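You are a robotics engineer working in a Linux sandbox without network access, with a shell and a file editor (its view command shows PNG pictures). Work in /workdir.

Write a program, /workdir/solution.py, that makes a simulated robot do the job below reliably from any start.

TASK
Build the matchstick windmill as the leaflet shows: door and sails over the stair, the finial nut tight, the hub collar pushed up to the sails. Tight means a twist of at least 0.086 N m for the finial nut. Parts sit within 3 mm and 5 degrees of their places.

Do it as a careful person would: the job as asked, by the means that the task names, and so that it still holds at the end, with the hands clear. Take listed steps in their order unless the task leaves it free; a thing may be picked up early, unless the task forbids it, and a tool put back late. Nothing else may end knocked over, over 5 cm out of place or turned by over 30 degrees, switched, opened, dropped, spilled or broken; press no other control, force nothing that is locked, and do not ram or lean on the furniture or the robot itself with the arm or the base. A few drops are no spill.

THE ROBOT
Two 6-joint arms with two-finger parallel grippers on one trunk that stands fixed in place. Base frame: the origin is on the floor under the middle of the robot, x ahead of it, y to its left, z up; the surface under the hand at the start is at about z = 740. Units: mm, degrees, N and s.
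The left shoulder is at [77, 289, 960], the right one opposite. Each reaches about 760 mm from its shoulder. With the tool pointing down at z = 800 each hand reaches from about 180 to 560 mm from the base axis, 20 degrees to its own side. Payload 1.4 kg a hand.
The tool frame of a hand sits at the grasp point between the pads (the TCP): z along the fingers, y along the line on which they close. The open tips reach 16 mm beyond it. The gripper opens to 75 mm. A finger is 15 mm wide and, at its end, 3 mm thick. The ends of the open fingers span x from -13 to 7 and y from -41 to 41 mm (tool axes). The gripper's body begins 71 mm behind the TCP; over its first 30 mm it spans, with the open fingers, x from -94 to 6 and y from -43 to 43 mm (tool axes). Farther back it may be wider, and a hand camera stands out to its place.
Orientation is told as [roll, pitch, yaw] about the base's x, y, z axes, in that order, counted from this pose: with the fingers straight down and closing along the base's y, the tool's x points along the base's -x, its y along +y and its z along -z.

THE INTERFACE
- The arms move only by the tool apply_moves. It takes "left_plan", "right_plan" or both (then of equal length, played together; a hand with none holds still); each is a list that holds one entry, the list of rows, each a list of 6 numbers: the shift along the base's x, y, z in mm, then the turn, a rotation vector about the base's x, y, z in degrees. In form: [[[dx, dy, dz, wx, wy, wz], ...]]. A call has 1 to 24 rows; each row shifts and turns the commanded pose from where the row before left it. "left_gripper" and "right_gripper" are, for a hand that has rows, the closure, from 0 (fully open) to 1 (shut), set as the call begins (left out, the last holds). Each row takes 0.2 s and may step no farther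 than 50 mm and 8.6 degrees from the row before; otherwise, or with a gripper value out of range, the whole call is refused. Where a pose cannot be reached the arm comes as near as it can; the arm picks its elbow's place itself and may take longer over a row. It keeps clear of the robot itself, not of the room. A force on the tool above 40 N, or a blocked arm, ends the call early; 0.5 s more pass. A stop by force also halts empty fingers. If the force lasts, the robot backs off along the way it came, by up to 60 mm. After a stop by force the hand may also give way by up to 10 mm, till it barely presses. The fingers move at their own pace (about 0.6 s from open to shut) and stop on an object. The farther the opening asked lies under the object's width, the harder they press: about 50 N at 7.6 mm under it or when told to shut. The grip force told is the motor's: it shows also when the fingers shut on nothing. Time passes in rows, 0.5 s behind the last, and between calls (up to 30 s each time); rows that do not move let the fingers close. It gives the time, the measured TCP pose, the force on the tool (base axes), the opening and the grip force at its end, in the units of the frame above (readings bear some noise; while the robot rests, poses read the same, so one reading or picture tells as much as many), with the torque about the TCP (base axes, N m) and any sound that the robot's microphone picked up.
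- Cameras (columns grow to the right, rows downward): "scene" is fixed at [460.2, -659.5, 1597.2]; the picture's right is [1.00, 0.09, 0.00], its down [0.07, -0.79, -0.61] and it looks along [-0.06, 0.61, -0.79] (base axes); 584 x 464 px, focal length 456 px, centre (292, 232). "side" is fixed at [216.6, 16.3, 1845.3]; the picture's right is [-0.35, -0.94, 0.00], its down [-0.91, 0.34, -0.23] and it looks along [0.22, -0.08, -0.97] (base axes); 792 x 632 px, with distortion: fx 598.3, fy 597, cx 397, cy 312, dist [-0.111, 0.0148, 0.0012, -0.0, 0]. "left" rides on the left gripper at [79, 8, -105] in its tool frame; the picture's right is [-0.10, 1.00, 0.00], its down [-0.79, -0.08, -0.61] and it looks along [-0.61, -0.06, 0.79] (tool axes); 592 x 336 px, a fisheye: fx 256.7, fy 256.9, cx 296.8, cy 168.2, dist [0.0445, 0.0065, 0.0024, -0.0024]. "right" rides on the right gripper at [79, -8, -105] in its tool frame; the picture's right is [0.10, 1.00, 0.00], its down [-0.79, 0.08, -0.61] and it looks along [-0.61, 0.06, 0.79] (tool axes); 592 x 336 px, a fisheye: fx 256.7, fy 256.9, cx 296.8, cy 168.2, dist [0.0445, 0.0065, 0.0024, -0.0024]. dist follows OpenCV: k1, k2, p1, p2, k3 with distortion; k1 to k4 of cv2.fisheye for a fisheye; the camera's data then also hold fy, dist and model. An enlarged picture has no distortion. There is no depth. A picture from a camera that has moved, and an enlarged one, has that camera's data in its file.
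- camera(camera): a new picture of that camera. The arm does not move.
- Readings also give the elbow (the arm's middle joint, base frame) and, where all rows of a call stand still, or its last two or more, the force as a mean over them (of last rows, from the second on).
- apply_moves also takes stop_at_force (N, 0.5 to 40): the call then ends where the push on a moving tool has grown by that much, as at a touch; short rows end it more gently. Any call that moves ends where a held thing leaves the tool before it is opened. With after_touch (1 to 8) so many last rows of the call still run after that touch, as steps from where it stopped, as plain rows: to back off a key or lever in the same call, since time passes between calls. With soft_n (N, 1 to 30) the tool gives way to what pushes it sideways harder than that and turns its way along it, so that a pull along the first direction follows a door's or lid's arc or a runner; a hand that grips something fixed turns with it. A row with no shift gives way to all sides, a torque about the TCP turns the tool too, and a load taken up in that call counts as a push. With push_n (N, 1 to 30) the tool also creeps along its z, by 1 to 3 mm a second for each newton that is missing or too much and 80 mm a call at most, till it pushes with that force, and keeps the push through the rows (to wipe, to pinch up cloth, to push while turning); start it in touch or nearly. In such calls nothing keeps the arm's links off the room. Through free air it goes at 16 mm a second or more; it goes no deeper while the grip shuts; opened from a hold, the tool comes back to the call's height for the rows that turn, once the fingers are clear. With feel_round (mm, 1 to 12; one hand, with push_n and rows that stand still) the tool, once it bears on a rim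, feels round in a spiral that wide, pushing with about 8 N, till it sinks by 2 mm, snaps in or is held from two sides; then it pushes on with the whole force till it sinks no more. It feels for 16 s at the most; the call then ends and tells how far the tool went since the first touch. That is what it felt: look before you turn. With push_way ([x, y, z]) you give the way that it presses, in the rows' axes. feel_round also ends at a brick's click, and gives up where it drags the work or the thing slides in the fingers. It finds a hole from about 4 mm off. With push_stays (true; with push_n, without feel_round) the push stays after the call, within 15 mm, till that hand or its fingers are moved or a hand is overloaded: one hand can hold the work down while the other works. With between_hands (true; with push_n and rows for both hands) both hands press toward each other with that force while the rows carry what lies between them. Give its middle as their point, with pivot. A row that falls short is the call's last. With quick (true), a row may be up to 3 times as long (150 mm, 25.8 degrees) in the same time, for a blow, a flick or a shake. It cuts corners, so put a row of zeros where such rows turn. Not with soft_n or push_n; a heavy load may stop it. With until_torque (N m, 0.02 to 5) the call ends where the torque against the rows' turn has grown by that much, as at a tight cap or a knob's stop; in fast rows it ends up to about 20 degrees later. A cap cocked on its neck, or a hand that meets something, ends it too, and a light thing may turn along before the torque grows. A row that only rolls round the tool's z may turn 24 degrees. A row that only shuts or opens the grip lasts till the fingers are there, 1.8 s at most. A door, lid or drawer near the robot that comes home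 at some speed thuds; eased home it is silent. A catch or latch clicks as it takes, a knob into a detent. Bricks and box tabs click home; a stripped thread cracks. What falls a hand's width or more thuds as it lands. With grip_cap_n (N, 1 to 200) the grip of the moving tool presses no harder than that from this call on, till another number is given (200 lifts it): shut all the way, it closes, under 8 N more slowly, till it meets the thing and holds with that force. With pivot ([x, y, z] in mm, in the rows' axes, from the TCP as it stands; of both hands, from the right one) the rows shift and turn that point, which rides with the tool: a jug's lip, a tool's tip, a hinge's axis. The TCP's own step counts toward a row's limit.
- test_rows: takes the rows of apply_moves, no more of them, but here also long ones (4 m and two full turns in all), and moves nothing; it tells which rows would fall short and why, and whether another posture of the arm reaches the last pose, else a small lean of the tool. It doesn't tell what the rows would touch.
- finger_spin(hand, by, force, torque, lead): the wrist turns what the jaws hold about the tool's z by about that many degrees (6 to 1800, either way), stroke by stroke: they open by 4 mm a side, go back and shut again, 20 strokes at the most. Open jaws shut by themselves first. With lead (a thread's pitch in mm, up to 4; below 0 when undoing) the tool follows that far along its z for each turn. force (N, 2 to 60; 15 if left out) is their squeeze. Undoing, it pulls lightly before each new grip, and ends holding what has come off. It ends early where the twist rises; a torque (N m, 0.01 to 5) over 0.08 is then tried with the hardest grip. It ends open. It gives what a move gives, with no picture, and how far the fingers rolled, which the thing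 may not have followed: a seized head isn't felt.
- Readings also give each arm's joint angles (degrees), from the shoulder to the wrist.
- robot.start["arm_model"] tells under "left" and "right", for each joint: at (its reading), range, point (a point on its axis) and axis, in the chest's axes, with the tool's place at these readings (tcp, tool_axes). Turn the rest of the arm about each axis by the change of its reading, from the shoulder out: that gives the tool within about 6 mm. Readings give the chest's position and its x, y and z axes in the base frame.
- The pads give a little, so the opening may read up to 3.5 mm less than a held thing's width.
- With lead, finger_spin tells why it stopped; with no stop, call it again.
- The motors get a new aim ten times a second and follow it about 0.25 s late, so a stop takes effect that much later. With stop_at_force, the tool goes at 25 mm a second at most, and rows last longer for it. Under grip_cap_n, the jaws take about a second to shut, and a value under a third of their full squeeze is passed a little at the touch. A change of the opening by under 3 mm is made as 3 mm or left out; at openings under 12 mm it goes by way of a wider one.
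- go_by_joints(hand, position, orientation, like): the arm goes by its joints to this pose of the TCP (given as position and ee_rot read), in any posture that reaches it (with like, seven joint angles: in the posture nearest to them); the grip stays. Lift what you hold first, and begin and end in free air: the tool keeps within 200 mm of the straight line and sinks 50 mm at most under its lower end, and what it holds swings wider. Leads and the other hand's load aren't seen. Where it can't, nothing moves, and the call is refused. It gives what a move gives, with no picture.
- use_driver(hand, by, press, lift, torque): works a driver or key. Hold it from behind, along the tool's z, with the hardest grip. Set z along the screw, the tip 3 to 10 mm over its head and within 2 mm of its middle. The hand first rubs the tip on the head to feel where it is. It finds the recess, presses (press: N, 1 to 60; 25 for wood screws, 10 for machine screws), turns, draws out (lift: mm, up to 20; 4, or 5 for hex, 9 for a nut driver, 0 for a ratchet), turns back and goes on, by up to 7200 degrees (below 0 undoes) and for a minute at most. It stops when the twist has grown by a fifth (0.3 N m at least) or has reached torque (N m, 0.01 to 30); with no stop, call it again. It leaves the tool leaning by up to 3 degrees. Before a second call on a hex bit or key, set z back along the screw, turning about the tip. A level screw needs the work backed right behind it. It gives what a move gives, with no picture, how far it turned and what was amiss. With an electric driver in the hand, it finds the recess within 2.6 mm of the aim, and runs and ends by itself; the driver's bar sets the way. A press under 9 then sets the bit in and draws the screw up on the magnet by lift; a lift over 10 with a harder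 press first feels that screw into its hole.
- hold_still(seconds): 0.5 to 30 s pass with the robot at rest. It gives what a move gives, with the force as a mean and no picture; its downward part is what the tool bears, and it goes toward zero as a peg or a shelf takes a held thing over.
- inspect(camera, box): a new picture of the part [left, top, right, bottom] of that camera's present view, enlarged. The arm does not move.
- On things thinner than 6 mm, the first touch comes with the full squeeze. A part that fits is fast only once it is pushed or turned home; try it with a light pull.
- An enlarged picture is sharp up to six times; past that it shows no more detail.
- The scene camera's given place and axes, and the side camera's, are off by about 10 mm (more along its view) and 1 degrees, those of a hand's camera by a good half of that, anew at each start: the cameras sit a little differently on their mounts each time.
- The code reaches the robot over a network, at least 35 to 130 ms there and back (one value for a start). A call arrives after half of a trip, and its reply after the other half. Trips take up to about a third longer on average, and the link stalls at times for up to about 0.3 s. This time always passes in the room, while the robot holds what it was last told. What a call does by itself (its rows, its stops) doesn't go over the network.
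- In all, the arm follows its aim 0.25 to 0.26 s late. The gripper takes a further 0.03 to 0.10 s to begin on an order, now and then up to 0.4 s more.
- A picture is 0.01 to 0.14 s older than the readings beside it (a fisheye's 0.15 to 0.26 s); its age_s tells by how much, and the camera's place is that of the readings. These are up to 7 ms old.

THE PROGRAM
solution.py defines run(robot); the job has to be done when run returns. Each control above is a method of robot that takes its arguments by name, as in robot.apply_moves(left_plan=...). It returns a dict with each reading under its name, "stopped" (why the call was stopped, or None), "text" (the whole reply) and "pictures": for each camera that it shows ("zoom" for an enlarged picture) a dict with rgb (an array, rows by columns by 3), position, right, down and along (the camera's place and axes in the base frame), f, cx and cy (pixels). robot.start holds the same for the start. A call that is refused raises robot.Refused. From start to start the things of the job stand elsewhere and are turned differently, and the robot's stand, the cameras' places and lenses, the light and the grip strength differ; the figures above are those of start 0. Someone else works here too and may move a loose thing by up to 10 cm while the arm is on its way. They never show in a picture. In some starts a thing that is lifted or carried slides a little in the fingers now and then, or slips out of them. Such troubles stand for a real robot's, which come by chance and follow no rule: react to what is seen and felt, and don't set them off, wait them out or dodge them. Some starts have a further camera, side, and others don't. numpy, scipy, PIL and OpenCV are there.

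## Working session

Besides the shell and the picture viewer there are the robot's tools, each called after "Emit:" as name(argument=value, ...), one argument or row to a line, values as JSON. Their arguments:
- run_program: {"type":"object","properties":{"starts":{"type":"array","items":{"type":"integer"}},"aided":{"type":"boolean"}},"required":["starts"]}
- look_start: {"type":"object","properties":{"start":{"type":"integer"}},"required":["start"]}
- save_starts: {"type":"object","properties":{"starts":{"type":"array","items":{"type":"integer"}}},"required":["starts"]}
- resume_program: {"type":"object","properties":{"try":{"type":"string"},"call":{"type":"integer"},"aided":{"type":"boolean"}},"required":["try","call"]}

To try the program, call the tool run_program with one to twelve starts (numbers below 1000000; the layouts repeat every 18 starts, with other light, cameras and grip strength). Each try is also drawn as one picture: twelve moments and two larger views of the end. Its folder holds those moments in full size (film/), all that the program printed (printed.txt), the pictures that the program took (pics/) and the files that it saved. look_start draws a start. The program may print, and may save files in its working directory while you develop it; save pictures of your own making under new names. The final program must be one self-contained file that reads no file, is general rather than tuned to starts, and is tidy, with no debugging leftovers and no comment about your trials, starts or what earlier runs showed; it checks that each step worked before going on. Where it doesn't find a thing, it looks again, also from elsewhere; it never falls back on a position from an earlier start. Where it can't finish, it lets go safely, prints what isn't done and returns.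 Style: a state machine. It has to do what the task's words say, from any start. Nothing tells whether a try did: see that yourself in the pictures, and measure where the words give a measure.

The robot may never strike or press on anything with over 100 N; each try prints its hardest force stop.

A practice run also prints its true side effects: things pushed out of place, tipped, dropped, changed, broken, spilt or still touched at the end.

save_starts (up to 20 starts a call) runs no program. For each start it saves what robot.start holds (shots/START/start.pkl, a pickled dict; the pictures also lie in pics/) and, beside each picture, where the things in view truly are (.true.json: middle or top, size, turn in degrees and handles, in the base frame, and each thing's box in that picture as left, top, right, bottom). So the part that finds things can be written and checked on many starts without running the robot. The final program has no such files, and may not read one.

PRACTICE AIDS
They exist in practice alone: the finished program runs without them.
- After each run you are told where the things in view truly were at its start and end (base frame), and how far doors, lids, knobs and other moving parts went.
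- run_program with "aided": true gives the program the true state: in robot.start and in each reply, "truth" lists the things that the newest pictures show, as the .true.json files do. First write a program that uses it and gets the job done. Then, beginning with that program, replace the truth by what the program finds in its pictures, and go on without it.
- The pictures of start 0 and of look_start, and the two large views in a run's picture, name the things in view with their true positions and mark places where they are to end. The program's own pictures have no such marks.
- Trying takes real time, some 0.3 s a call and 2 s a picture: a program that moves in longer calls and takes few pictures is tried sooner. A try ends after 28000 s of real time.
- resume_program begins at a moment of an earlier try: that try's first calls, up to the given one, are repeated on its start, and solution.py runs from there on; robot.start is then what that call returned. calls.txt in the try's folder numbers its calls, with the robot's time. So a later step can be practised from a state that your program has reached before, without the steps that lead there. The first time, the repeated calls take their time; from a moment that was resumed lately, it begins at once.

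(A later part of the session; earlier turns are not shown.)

View /workdir/tmp/a.png

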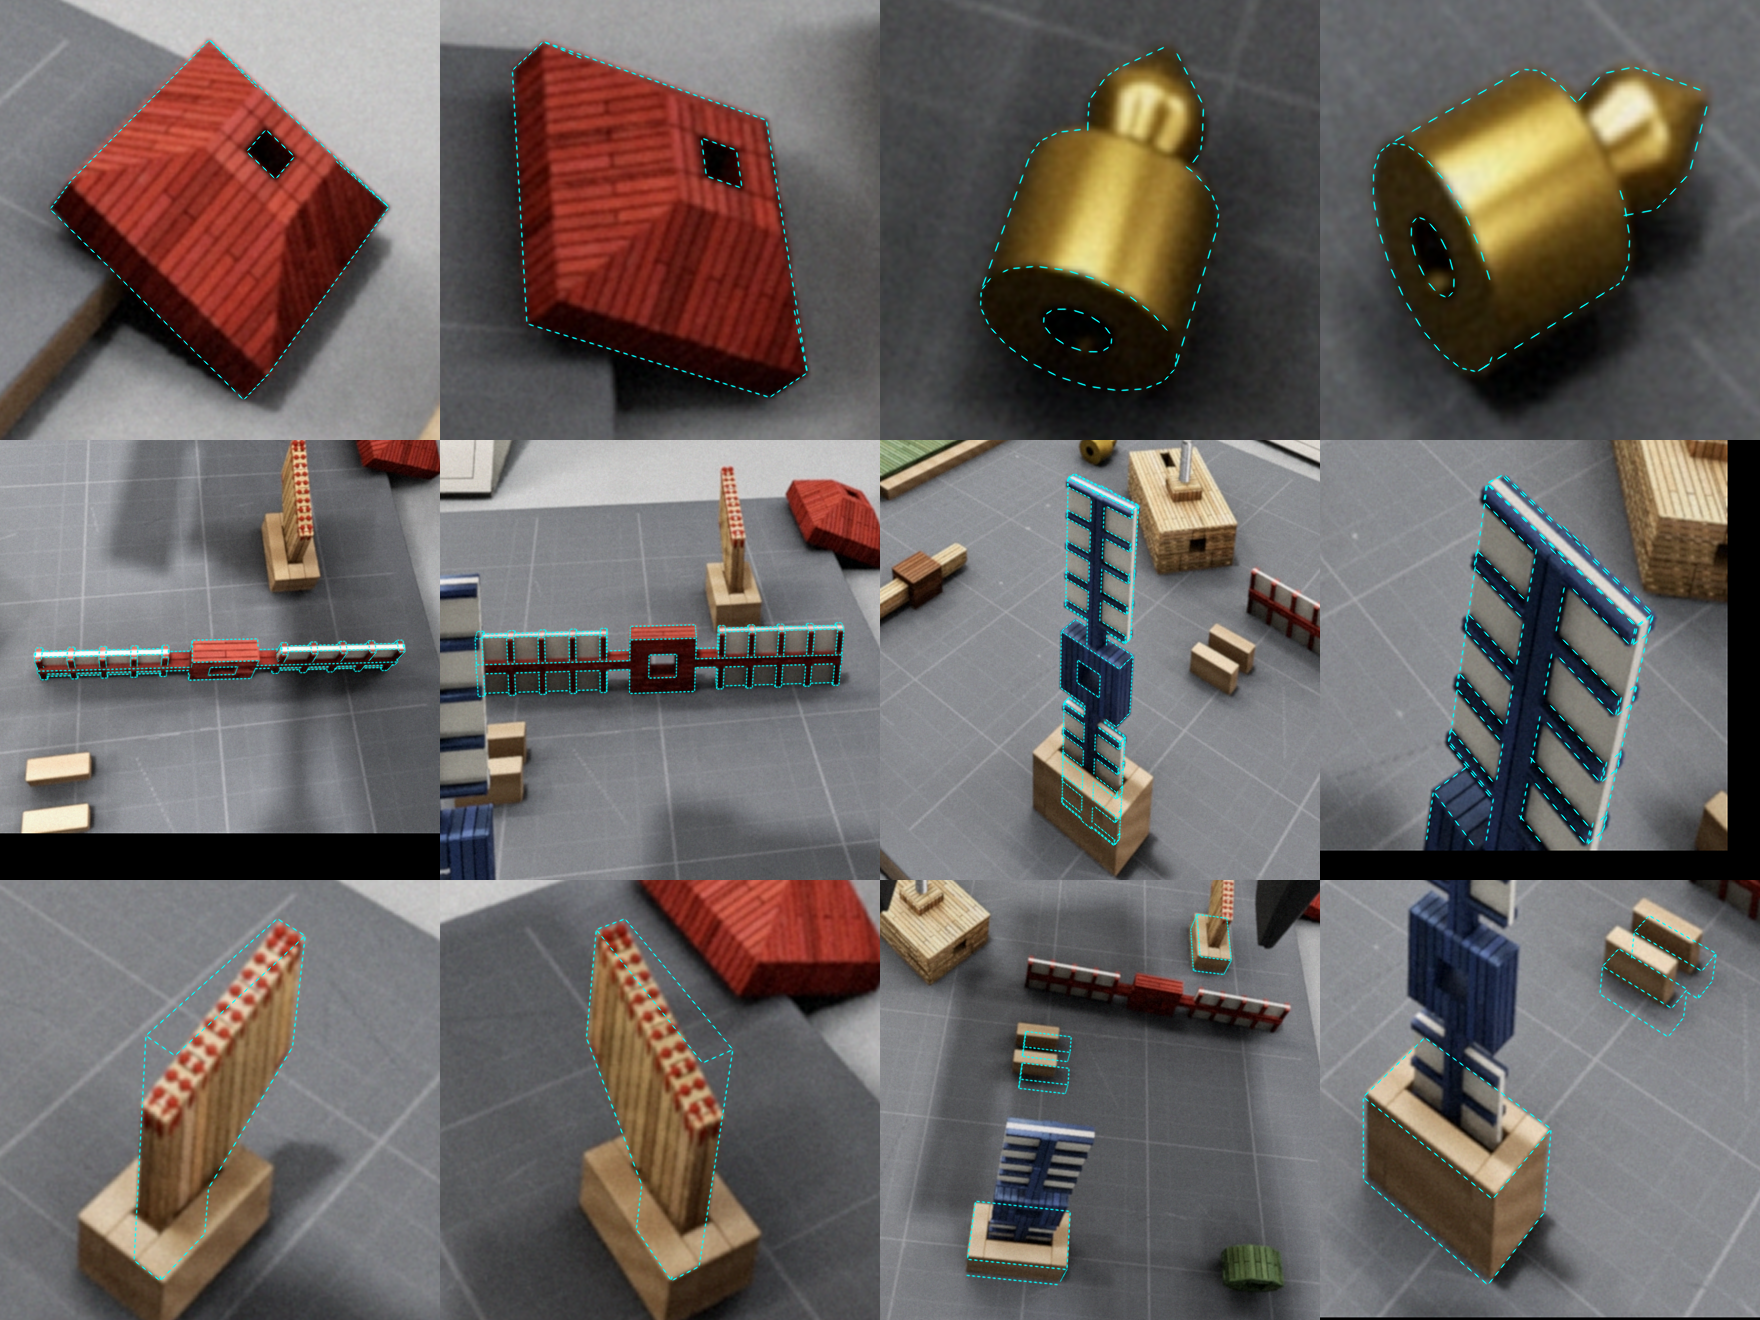

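```bash
cd /workdir && ls -la . dev src runs tmp | head -120 && wc -l src/*.py dev/*.py
```

```text
.:
total 44
drwxr-xr-x  9 agent agent 4096 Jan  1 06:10 .
drwxr-xr-x 22 root  root  4096 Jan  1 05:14 ..
drwxr-xr-x  3 agent agent 4096 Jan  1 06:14 dev
drwxr-xr-x  2 agent agent 4096 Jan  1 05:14 pics
drwxr-xr-x  5 agent agent 4096 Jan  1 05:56 runs
drwxr-xr-x 20 agent agent 4096 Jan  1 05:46 shots
-rw-r--r--  1 agent agent 1845 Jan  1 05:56 solution.py
drwxr-xr-x  2 agent agent 4096 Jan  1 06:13 src
drwxr-xr-x  3 agent agent 4096 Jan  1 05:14 start0
drwxr-xr-x  2 agent agent 4096 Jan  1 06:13 tmp

dev:
total 72
drwxr-xr-x 3 agent agent 4096 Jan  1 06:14 .
drwxr-xr-x 9 agent agent 4096 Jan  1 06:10 ..
drwxr-xr-x 2 agent agent 4096 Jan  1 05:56 __pycache__
-rw-r--r-- 1 agent agent 1807 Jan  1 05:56 basic.py
-rw-r--r-- 1 agent agent  773 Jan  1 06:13 cams3.py
-rw-r--r-- 1 agent agent 4332 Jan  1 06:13 dims.py
-rw-r--r-- 1 agent agent 1949 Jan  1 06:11 errfit.py
-rw-r--r-- 1 agent agent  881 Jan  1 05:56 fitk.py
-rw-r--r-- 1 agent agent 3391 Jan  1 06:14 gen.py
-rw-r--r-- 1 agent agent 2681 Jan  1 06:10 grid0.py
-rw-r--r-- 1 agent agent 3233 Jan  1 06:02 grid1.py
-rw-r--r-- 1 agent agent 2986 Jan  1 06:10 grid2.py
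-rw-r--r-- 1 agent agent 2845 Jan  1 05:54 kin.py
-rw-r--r-- 1 agent agent 1320 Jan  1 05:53 kin0.py
-rw-r--r-- 1 agent agent  631 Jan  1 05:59 mont.py
-rw-r--r-- 1 agent agent  389 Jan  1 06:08 t1.py
-rw-r--r-- 1 agent agent 1395 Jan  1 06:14 t2.py

runs:
total 20
drwxr-xr-x 5 agent agent 4096 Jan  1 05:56 .
drwxr-xr-x 9 agent agent 4096 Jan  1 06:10 ..
drwxr-xr-x 4 agent agent 4096 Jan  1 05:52 002_start0
drwxr-xr-x 4 agent agent 4096 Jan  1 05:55 003_start0
drwxr-xr-x 4 agent agent 4096 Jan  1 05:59 004_start0

src:
total 32
drwxr-xr-x 2 agent agent 4096 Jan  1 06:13 .
drwxr-xr-x 9 agent agent 4096 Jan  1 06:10 ..
-rw-r--r-- 1 agent agent 2632 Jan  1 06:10 a_geometry.py
-rw-r--r-- 1 agent agent 4103 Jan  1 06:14 c_shapes.py
-rw-r--r-- 1 agent agent 9830 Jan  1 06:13 e_vision.py

tmp:
total 24036
drwxr-xr-x 2 agent agent    4096 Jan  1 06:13 .
drwxr-xr-x 9 agent agent    4096 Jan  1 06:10 ..
-rw-r--r-- 1 agent agent 3194844 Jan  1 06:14 a.png
-rw-r--r-- 1 agent agent 3227920 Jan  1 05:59 b.png
-rw-r--r-- 1 agent agent 3611946 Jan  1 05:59 c.png
-rw-r--r-- 1 agent agent   14439 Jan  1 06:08 cams004.pkl
-rw-r--r-- 1 agent agent   11495 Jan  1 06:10 cams004b.pkl
-rw-r--r-- 1 agent agent   10362 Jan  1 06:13 cams004c.pkl
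-rw-r--r-- 1 agent agent 3455960 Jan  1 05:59 d.png
-rw-r--r-- 1 agent agent    3831 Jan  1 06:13 dims.pkl
-rw-r--r-- 1 agent agent 3707935 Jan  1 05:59 e.png
-rw-r--r-- 1 agent agent    3456 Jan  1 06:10 o.txt
-rw-r--r-- 1 agent agent 3620681 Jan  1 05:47 scenes0.png
-rw-r--r-- 1 agent agent 3723917 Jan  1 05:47 scenes1.png
   87 src/a_geometry.py
   83 src/c_shapes.py
  195 src/e_vision.py
   35 dev/basic.py
   15 dev/cams3.py
   61 dev/dims.py
   32 dev/errfit.py
   19 dev/fitk.py
   50 dev/gen.py
   51 dev/grid0.py
   55 dev/grid1.py
   47 dev/grid2.py
   61 dev/kin.py
   28 dev/kin0.py
    9 dev/mont.py
    7 dev/t1.py
   13 dev/t2.py
  848 total
```

```bash
cd /workdir && cat src/a_geometry.py src/c_shapes.py src/e_vision.py
```

```text
import itertools

import cv2
import numpy as np
from scipy.spatial import ConvexHull
from scipy.spatial.transform import Rotation

# ----------------------------------------------------------------------------
# Rigid motions (mm and radians; a pose is a 4 x 4 matrix, or a stack of them)
# ----------------------------------------------------------------------------

X, Y, Z = np.eye(3)
DEG = np.pi / 180
DOWN = np.diag([-1.0, 1.0, -1.0])


def unit(v):
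    return v / (np.linalg.norm(v, axis=-1, keepdims=True) + 1e-12)


def norm(v):
    return np.linalg.norm(v, axis=-1)


def turn(axis, angle):
    """Rotation by angle (a number or an array) about a unit axis."""
    cross = np.array([[0, -axis[2], axis[1]], [axis[2], 0, -axis[0]], [-axis[1], axis[0], 0]])
    angle = np.asarray(angle, float)[..., None, None]
    return np.eye(3) + np.sin(angle) * cross + (1 - np.cos(angle)) * (cross @ cross)


def expm(vector):
    return turn(unit(vector), norm(vector))


def rotvec(rot):
    return Rotation.from_matrix(rot).as_rotvec()


def pose(rot=np.eye(3), at=(0, 0, 0)):
    rot, at = np.asarray(rot, float), np.asarray(at, float)
    out = np.zeros(np.broadcast_shapes(rot.shape[:-2], at.shape[:-1]) + (4, 4))
    out[..., :3, :3], out[..., :3, 3], out[..., 3, 3] = rot, at, 1
    return out


def shift(*at):
    return pose(at=at if len(at) == 3 else at[0])


def inv(p):
    rot = np.swapaxes(p[..., :3, :3], -1, -2)
    return pose(rot, -(rot @ p[..., :3, 3:])[..., 0])


def apply(p, points):
    return np.asarray(points, float) @ np.swapaxes(p[..., :3, :3], -1, -2) + (
        p[:3, 3] if p.ndim == 2 else p[..., None, :3, 3])


def about(centre, rot):
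    """The motion that turns by rot about the point centre."""
    return pose(rot, centre - rot @ centre)


def gap(a, b):
    """Shift and rotation vector that lead from pose a to pose b."""
    return np.r_[b[:3, 3] - a[:3, 3], rotvec(b[:3, :3] @ a[:3, :3].T)]


def moved(p, step):
    """Pose p shifted by step[:3] and turned about its own origin by step[3:]."""
    return pose(expm(step[3:]) @ p[:3, :3], p[:3, 3] + step[:3])


def aligning(a, b):
    """The least rotation that takes direction a to direction b."""
    a, b = unit(np.asarray(a, float)), unit(np.asarray(b, float))
    axis = np.cross(a, b)
    if norm(axis) < 1e-9:
        axis = np.cross(a, X if abs(a[0]) < 0.9 else Y)
    return turn(unit(axis), np.arccos(np.clip(a @ b, -1, 1)))


def tool_axes(heading, lean, roll=0.0):
    """Tool axes: fingers down, rolled, leant forward and turned to a heading."""
    return turn(Z, heading) @ turn(Y, -np.asarray(lean)) @ DOWN @ turn(Z, roll)
from a_geometry import *

# ----------------------------------------------------------------------------
# Shapes: unions of convex solids, each of one material
# ----------------------------------------------------------------------------

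(WOOD, BROWN, RED, GREEN, BLUE, BRASS, STEEL, WHITE, DARK, BEECH, RIM, MAT, TABLE, BLACK,
 OTHER) = range(15)


class Shape:
    """A union of convex solids, with points along their edges and a ray caster."""

    def __init__(self, solids, spacing=2.0):
        self.solids = solids
        planes, self.first, self.faces, ends, sides = [], [], [], [], []
        start = 0
        for corners, _ in solids:
            hull = ConvexHull(corners)
            own = np.unique(hull.equations.round(6) + 0.0, axis=0)
            on = np.abs(corners @ own[:, :3].T + own[:, 3]) < 1e-3
            for i, j in itertools.combinations(range(len(own)), 2):
                shared = np.flatnonzero(on[:, i] & on[:, j])
                if len(shared) == 2:
                    ends.append(start + shared)
                    sides.append((len(planes) + i, len(planes) + j))
            self.first.append(len(planes))
            planes.extend(own)
            start += len(corners)
        self.corners = np.vstack([corners for corners, _ in solids])
        self.normals, self.offsets = np.array(planes)[:, :3], np.array(planes)[:, 3]
        self.materials = np.array([material for _, material in solids])
        self.owner = np.repeat(np.arange(len(solids)), np.diff(self.first + [len(planes)]))
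        self.low, self.high = self.corners.min(0), self.corners.max(0)
        self.centre = (self.low + self.high) / 2
        self.radius = norm(self.corners - self.centre).max()

        ends, sides = np.array(ends), np.array(sides)
        span = self.corners[ends[:, 1]] - self.corners[ends[:, 0]]
        count = np.where(norm(span) < 0.8, 0, np.clip(np.round(norm(span) / spacing), 1, 150))
        edge = np.repeat(np.arange(len(ends)), count.astype(int))
        self.share = np.concatenate([(np.arange(n) + 0.5) / n for n in count if n])[:, None]
        self.ends, self.sides = ends[edge], sides[edge]
        self.edge_points = self.corners[self.ends[:, 0]] + self.share * span[edge]
        self.edge_steps = span[edge] / count[edge, None]

    def cast(self, origin, rays):
        """Distance to the first hit of each unit ray (inf for none) and the plane that is hit."""
        depth, plane = np.full(len(rays), np.inf), np.zeros(len(rays), int)
        to_centre = self.centre - origin
        near = np.flatnonzero(norm(np.cross(rays, to_centre)) < self.radius)
        if len(near):
            slope = (rays[near] @ self.normals.T).astype(np.float32)
            slope[slope == 0] = 1e-9
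            reach = -(self.normals @ origin + self.offsets).astype(np.float32) / slope
            entering = np.where(slope < 0, reach, -np.inf)
            enter = np.maximum.reduceat(entering, self.first, axis=1)
            leave = np.minimum.reduceat(np.where(slope > 0, reach, np.inf), self.first, axis=1)
            enter[(enter > leave) | (enter < 0)] = np.inf
            depth[near] = enter.min(1)
            first_hit = self.owner == enter.argmin(1)[:, None]
            plane[near] = np.where(first_hit, entering, -np.inf).argmax(1)
        return depth, plane


def box(xs, ys, zs, material):
    """A box; a single number stands for a width about zero."""
    spans = [(-s / 2, s / 2) if np.isscalar(s) else s for s in (xs, ys, zs)]
    return np.array(list(itertools.product(*spans)), float), material


def stack(sides, levels, material, at=(0, 0)):
    """A convex solid through regular polygons, given as (height, width across flats)."""
    angles = (np.arange(sides) + 0.5) * 2 * np.pi / sides
    ring = np.c_[np.cos(angles), np.sin(angles)] / np.cos(np.pi / sides) / 2
    return np.vstack([np.c_[ring * width + at, np.full(sides, z)] for z, width in levels]), material


def placed(p, solids):
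    return [(apply(p, corners), material) for corners, material in solids]


LAID = pose(turn(Y, 90 * DEG))      # takes a solid's z axis to x
from c_shapes import *

# ----------------------------------------------------------------------------
# Vision: colours, edges, and the fit of shapes to a picture
# ----------------------------------------------------------------------------

# The look of each material from shade to full light, after white balance.
SHADES = {
    WOOD: [(45, 28, 14), (100, 68, 36), (170, 128, 78), (225, 190, 140), (248, 232, 195)],
    BROWN: [(22, 10, 7), (55, 25, 15), (120, 65, 40), (195, 130, 95)],
    RED: [(35, 6, 5), (90, 15, 12), (160, 40, 32), (215, 75, 62)],
    GREEN: [(12, 22, 8), (40, 70, 25), (100, 140, 75), (150, 185, 125)],
    BLUE: [(8, 12, 35), (25, 40, 95), (70, 95, 165), (120, 145, 215)],
    BRASS: [(45, 30, 8), (110, 80, 22), (190, 150, 60), (245, 215, 130)],
    STEEL: [(70, 68, 66), (235, 233, 230)],
    WHITE: [(70, 66, 58), (150, 146, 138), (235, 232, 225)],
    DARK: [(5, 4, 4), (35, 26, 20)],
    BEECH: [(70, 48, 30), (150, 115, 80), (240, 205, 165)],
    RIM: [(30, 22, 15), (75, 55, 38), (130, 105, 85)],
    MAT: [(35, 36, 39), (95, 97, 105), (165, 168, 182)],
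    TABLE: [(70, 70, 71), (250, 250, 252)],
    BLACK: [(5, 5, 5), (55, 55, 56)],
}
# Brightness and two colour differences, weighted by how much they tell.
OPPONENT = np.array([[0.1, 0.1, 0.1], [1.0, -1.0, 0.0], [0.35, 0.35, -0.7]], np.float32).T


def colour_costs():
    """A table, by colour in 64 steps a channel, of how unlike each material it is."""
    level = np.arange(64, dtype=np.float32) * 4 + 1.5
    rgb = np.stack(np.meshgrid(level, level, level, indexing="ij"), -1).reshape(-1, 3)
    seen = rgb @ OPPONENT
    table = np.full((len(rgb), OTHER + 1), 3.0, np.float32)
    for material, shades in SHADES.items():
        knots = np.array(shades, np.float32) @ OPPONENT
        wanted = np.stack([np.interp(seen[:, 0], knots[:, 0], k) for k in knots.T], 1)
        off, strength = seen - wanted, norm(wanted[:, 1:])
        hue = unit(wanted[:, 1:] + 1e-3)
        along = (off[:, 1:] * hue).sum(1)
        across = off[:, 1] * hue[:, 1] - off[:, 2] * hue[:, 0]
        noise = 2.5 + 0.04 * seen[:, 0]
        square = ((off[:, 0] / 3) ** 2 + (along / (noise + 0.2 * strength)) ** 2
                  + (across / (noise + 0.05 * strength)) ** 2)
        table[:, material] = 2 * np.log1p(square / 3)
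    return table


COSTS = colour_costs()


def costs_of(rgb):
    index = np.clip(rgb, 0, 255).astype(np.int32) >> 2
    return COSTS[(index[..., 0] << 12) + (index[..., 1] << 6) + index[..., 2]]


def sample(image, uv):
    """Values of an image at pixel positions of any shape."""
    flat = uv.reshape(len(uv), -1, 2).astype(np.float32)
    values = cv2.remap(image, flat, None, cv2.INTER_LINEAR, borderMode=cv2.BORDER_REPLICATE)
    return values.reshape(uv.shape[:-1] + image.shape[2:])


class Body:
    """A shape at a pose."""

    def __init__(self, shape, at):
        self.shape, self.pose = shape, at


class View:
    """A picture without distortion, and the best known pose of its camera."""

    def __init__(self, picture, at, gain=1.0):
        self.pose, self.f = at, picture["f"]
        self.middle = np.array([picture["cx"], picture["cy"]]) - 0.5
        self.rgb = picture["rgb"].astype(np.float32) * np.float32(gain)
        self.size = np.array(self.rgb.shape[1::-1])
        self.closed = {}

    def local(self, points):
        return (points - self.pose[:3, 3]) @ self.pose[:3, :3]

    def project(self, points):
        local = self.local(points)
        return local[..., :2] / np.maximum(local[..., 2:], 1e-3) * self.f + self.middle

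    def rays(self, uv):
        local = np.concatenate([(uv - self.middle) / self.f, np.ones(uv.shape[:-1] + (1,))], -1)
        return unit(local @ self.pose[:3, :3].T)

    def on_plane(self, uv, height):
        rays = self.rays(uv)
        return self.pose[:3, 3] + rays * (height - self.pose[2, 3]) / np.minimum(rays[..., 2:], -1e-3)

    def shows(self, uv, border=2):
        return ((uv > border) & (uv < self.size - 1 - border)).all(-1)

    def plain(self, point):
        """The picture with the dark joints between the matchsticks near a point filled in."""
        width = int(np.clip(round(0.2 * self.f / max(self.local(point)[2], 50)), 0, 2)) * 2 + 1
        if width not in self.closed:
            kernel = cv2.getStructuringElement(cv2.MORPH_ELLIPSE, (width, width))
            smooth = cv2.GaussianBlur(self.rgb, (0, 0), 0.6)
            self.closed[width] = cv2.morphologyEx(smooth, cv2.MORPH_CLOSE, kernel)
        return self.closed[width]

    def cast(self, uv, bodies):
        """Range, material, surface normal and body number that pixels should show."""
        rays = self.rays(uv)
        depth, material = np.full(len(uv), np.inf), np.full(len(uv), OTHER)
        normal, number = np.zeros((len(uv), 3)), np.full(len(uv), -1)
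        for k, body in enumerate(bodies):
            shape, rot = body.shape, body.pose[:3, :3]
            reach, plane = shape.cast((self.pose[:3, 3] - body.pose[:3, 3]) @ rot, rays @ rot)
            nearer = reach < depth
            depth[nearer], number[nearer] = reach[nearer], k
            material[nearer] = shape.materials[shape.owner[plane[nearer]]]
            normal[nearer] = shape.normals[plane[nearer]] @ rot.T
        return depth, material, normal, number


class Edges:
    """The points of some bodies' edges that a view should show, and what lies on either side."""

    def __init__(self, view, bodies, others=()):
        eye = view.pose[:3, 3]
        points, steps, index = [], [], []
        for body in bodies:
            shape = body.shape
            facing = shape.normals @ apply(inv(body.pose), eye) + shape.offsets > 0
            one, two = shape.sides.T
            sharp = (shape.normals[one] * shape.normals[two]).sum(1) < 0.6
            keep = np.flatnonzero((facing[one] != facing[two]) | (facing[one] & sharp))
            points.append(apply(body.pose, shape.edge_points[keep]))
            steps.append(shape.edge_steps[keep] @ body.pose[:3, :3].T)
            index.append(keep)
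        points, steps, index = np.vstack(points), np.vstack(steps), np.concatenate(index)
        uv = view.project(points)
        along = view.project(points + steps / 2) - view.project(points - steps / 2)
        scale = view.f / np.maximum(view.local(points)[:, 2], 1e-3)
        keep = view.shows(uv, 4) & (norm(along) > 0.25 * scale * norm(steps))
        points, uv, along, scale, index = (a[keep] for a in (points, uv, along, scale, index))
        across = unit(along)[:, ::-1] * [1, -1]
        side = across * np.maximum(0.45 * scale, 1.2)[:, None]
        hits = view.cast(np.vstack([uv, uv - side, uv + side]), list(bodies) + list(others))
        depth, material, normal, number = (np.split(a, 3) for a in hits)
        reach = norm(points - eye)
        own = [(number[k] >= 0) & (number[k] < len(bodies)) for k in (1, 2)]
        hidden = [(depth[k] < reach - 1.5) & ~own[k - 1] for k in (1, 2)]
        rise = normal[1][:, 2] - normal[2][:, 2]
        keep = ((depth[0] > reach - 0.6) & ~hidden[0] & ~hidden[1] & (own[0] | own[1])
                & ((material[1] != material[2]) | (np.abs(rise) > 0.5)))
        self.points, self.along, self.across = points[keep], along[keep], across[keep]
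        self.scale, self.rise, self.index = scale[keep], rise[keep], index[keep]
        self.materials = material[1][keep], material[2][keep]
        self.own = own[0][keep], own[1][keep]

    def find(self, view, points, reach):
        """Where the picture shows these edges within reach mm: offsets in pixels, and weights."""
        count, rows = 12, np.arange(len(points))
        step = np.maximum(reach * self.scale / 8, 0.6)
        offsets = np.arange(-count, count + 1)
        line = view.project(points)[:, None] + (offsets * step[:, None])[..., None] * self.across[:, None]
        taps = np.array([-0.4, -0.2, 0, 0.2, 0.4])[:, None] * self.along[:, None, None]
        rgb = sample(view.plain(points.mean(0)), line[:, :, None] + taps).mean(2)

        costs = costs_of(rgb)
        sides = [costs[rows, :, material] for material in self.materials]
        for k in (0, 1):
            rest = costs.copy()
            rest[rows, :, self.materials[1 - k]] = np.inf
            sides[k] = np.where(self.own[k][:, None], sides[k], np.minimum(sides[k], rest.min(2) + 1))
        same = (self.materials[0] == self.materials[1])[:, None]
        lead = np.cumsum(np.c_[0 * step, np.tanh((sides[1] - sides[0]) / 2)], 1)
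        inner = np.arange(4, 2 * count - 3)
        colour = (lead[:, inner] - lead[:, inner - 4] - lead[:, inner + 5] + lead[:, inner + 1]) / 8

        seen = rgb @ OPPONENT * np.float32([3.0, 1.3, 1.3])
        change = (seen[:, inner + 1] - seen[:, inner - 1]
                  + 0.5 * (seen[:, inner + 2] - seen[:, inner - 2]))
        strength = norm(change) / (14 + 0.12 * seen[:, inner, 0])
        shading = np.tanh(-change[..., 0] * np.sign(self.rise)[:, None] / 40)
        fitting = np.exp(-np.minimum(sides[0], sides[1])[:, inner] / 6)
        evidence = np.log1p(strength) + np.where(same, shading * fitting - 0.6, 1.5 * colour)
        score = evidence - 0.6 * (offsets[inner] / 8) ** 2
        best = np.clip(score.argmax(1), 1, len(inner) - 2)
        low, mid, high = (evidence[rows, best + k] for k in (-1, 0, 1))
        fine = np.clip(0.5 * (high - low) / np.maximum(2 * mid - low - high, 1e-3), -0.7, 0.7)
        return (offsets[inner][best] + fine) * step, np.clip(mid - 0.5, 0, 1.5) / 1.5

    def slopes(self, view, points):
        """By how many pixels each edge moves across itself for a shift of its point."""
        local = view.local(points)
        depthwise = -(self.across * local[:, :2]).sum(1) / local[:, 2]
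        return np.c_[self.across, depthwise] * (view.f / local[:, 2:]) @ view.pose[:3, :3].T
```

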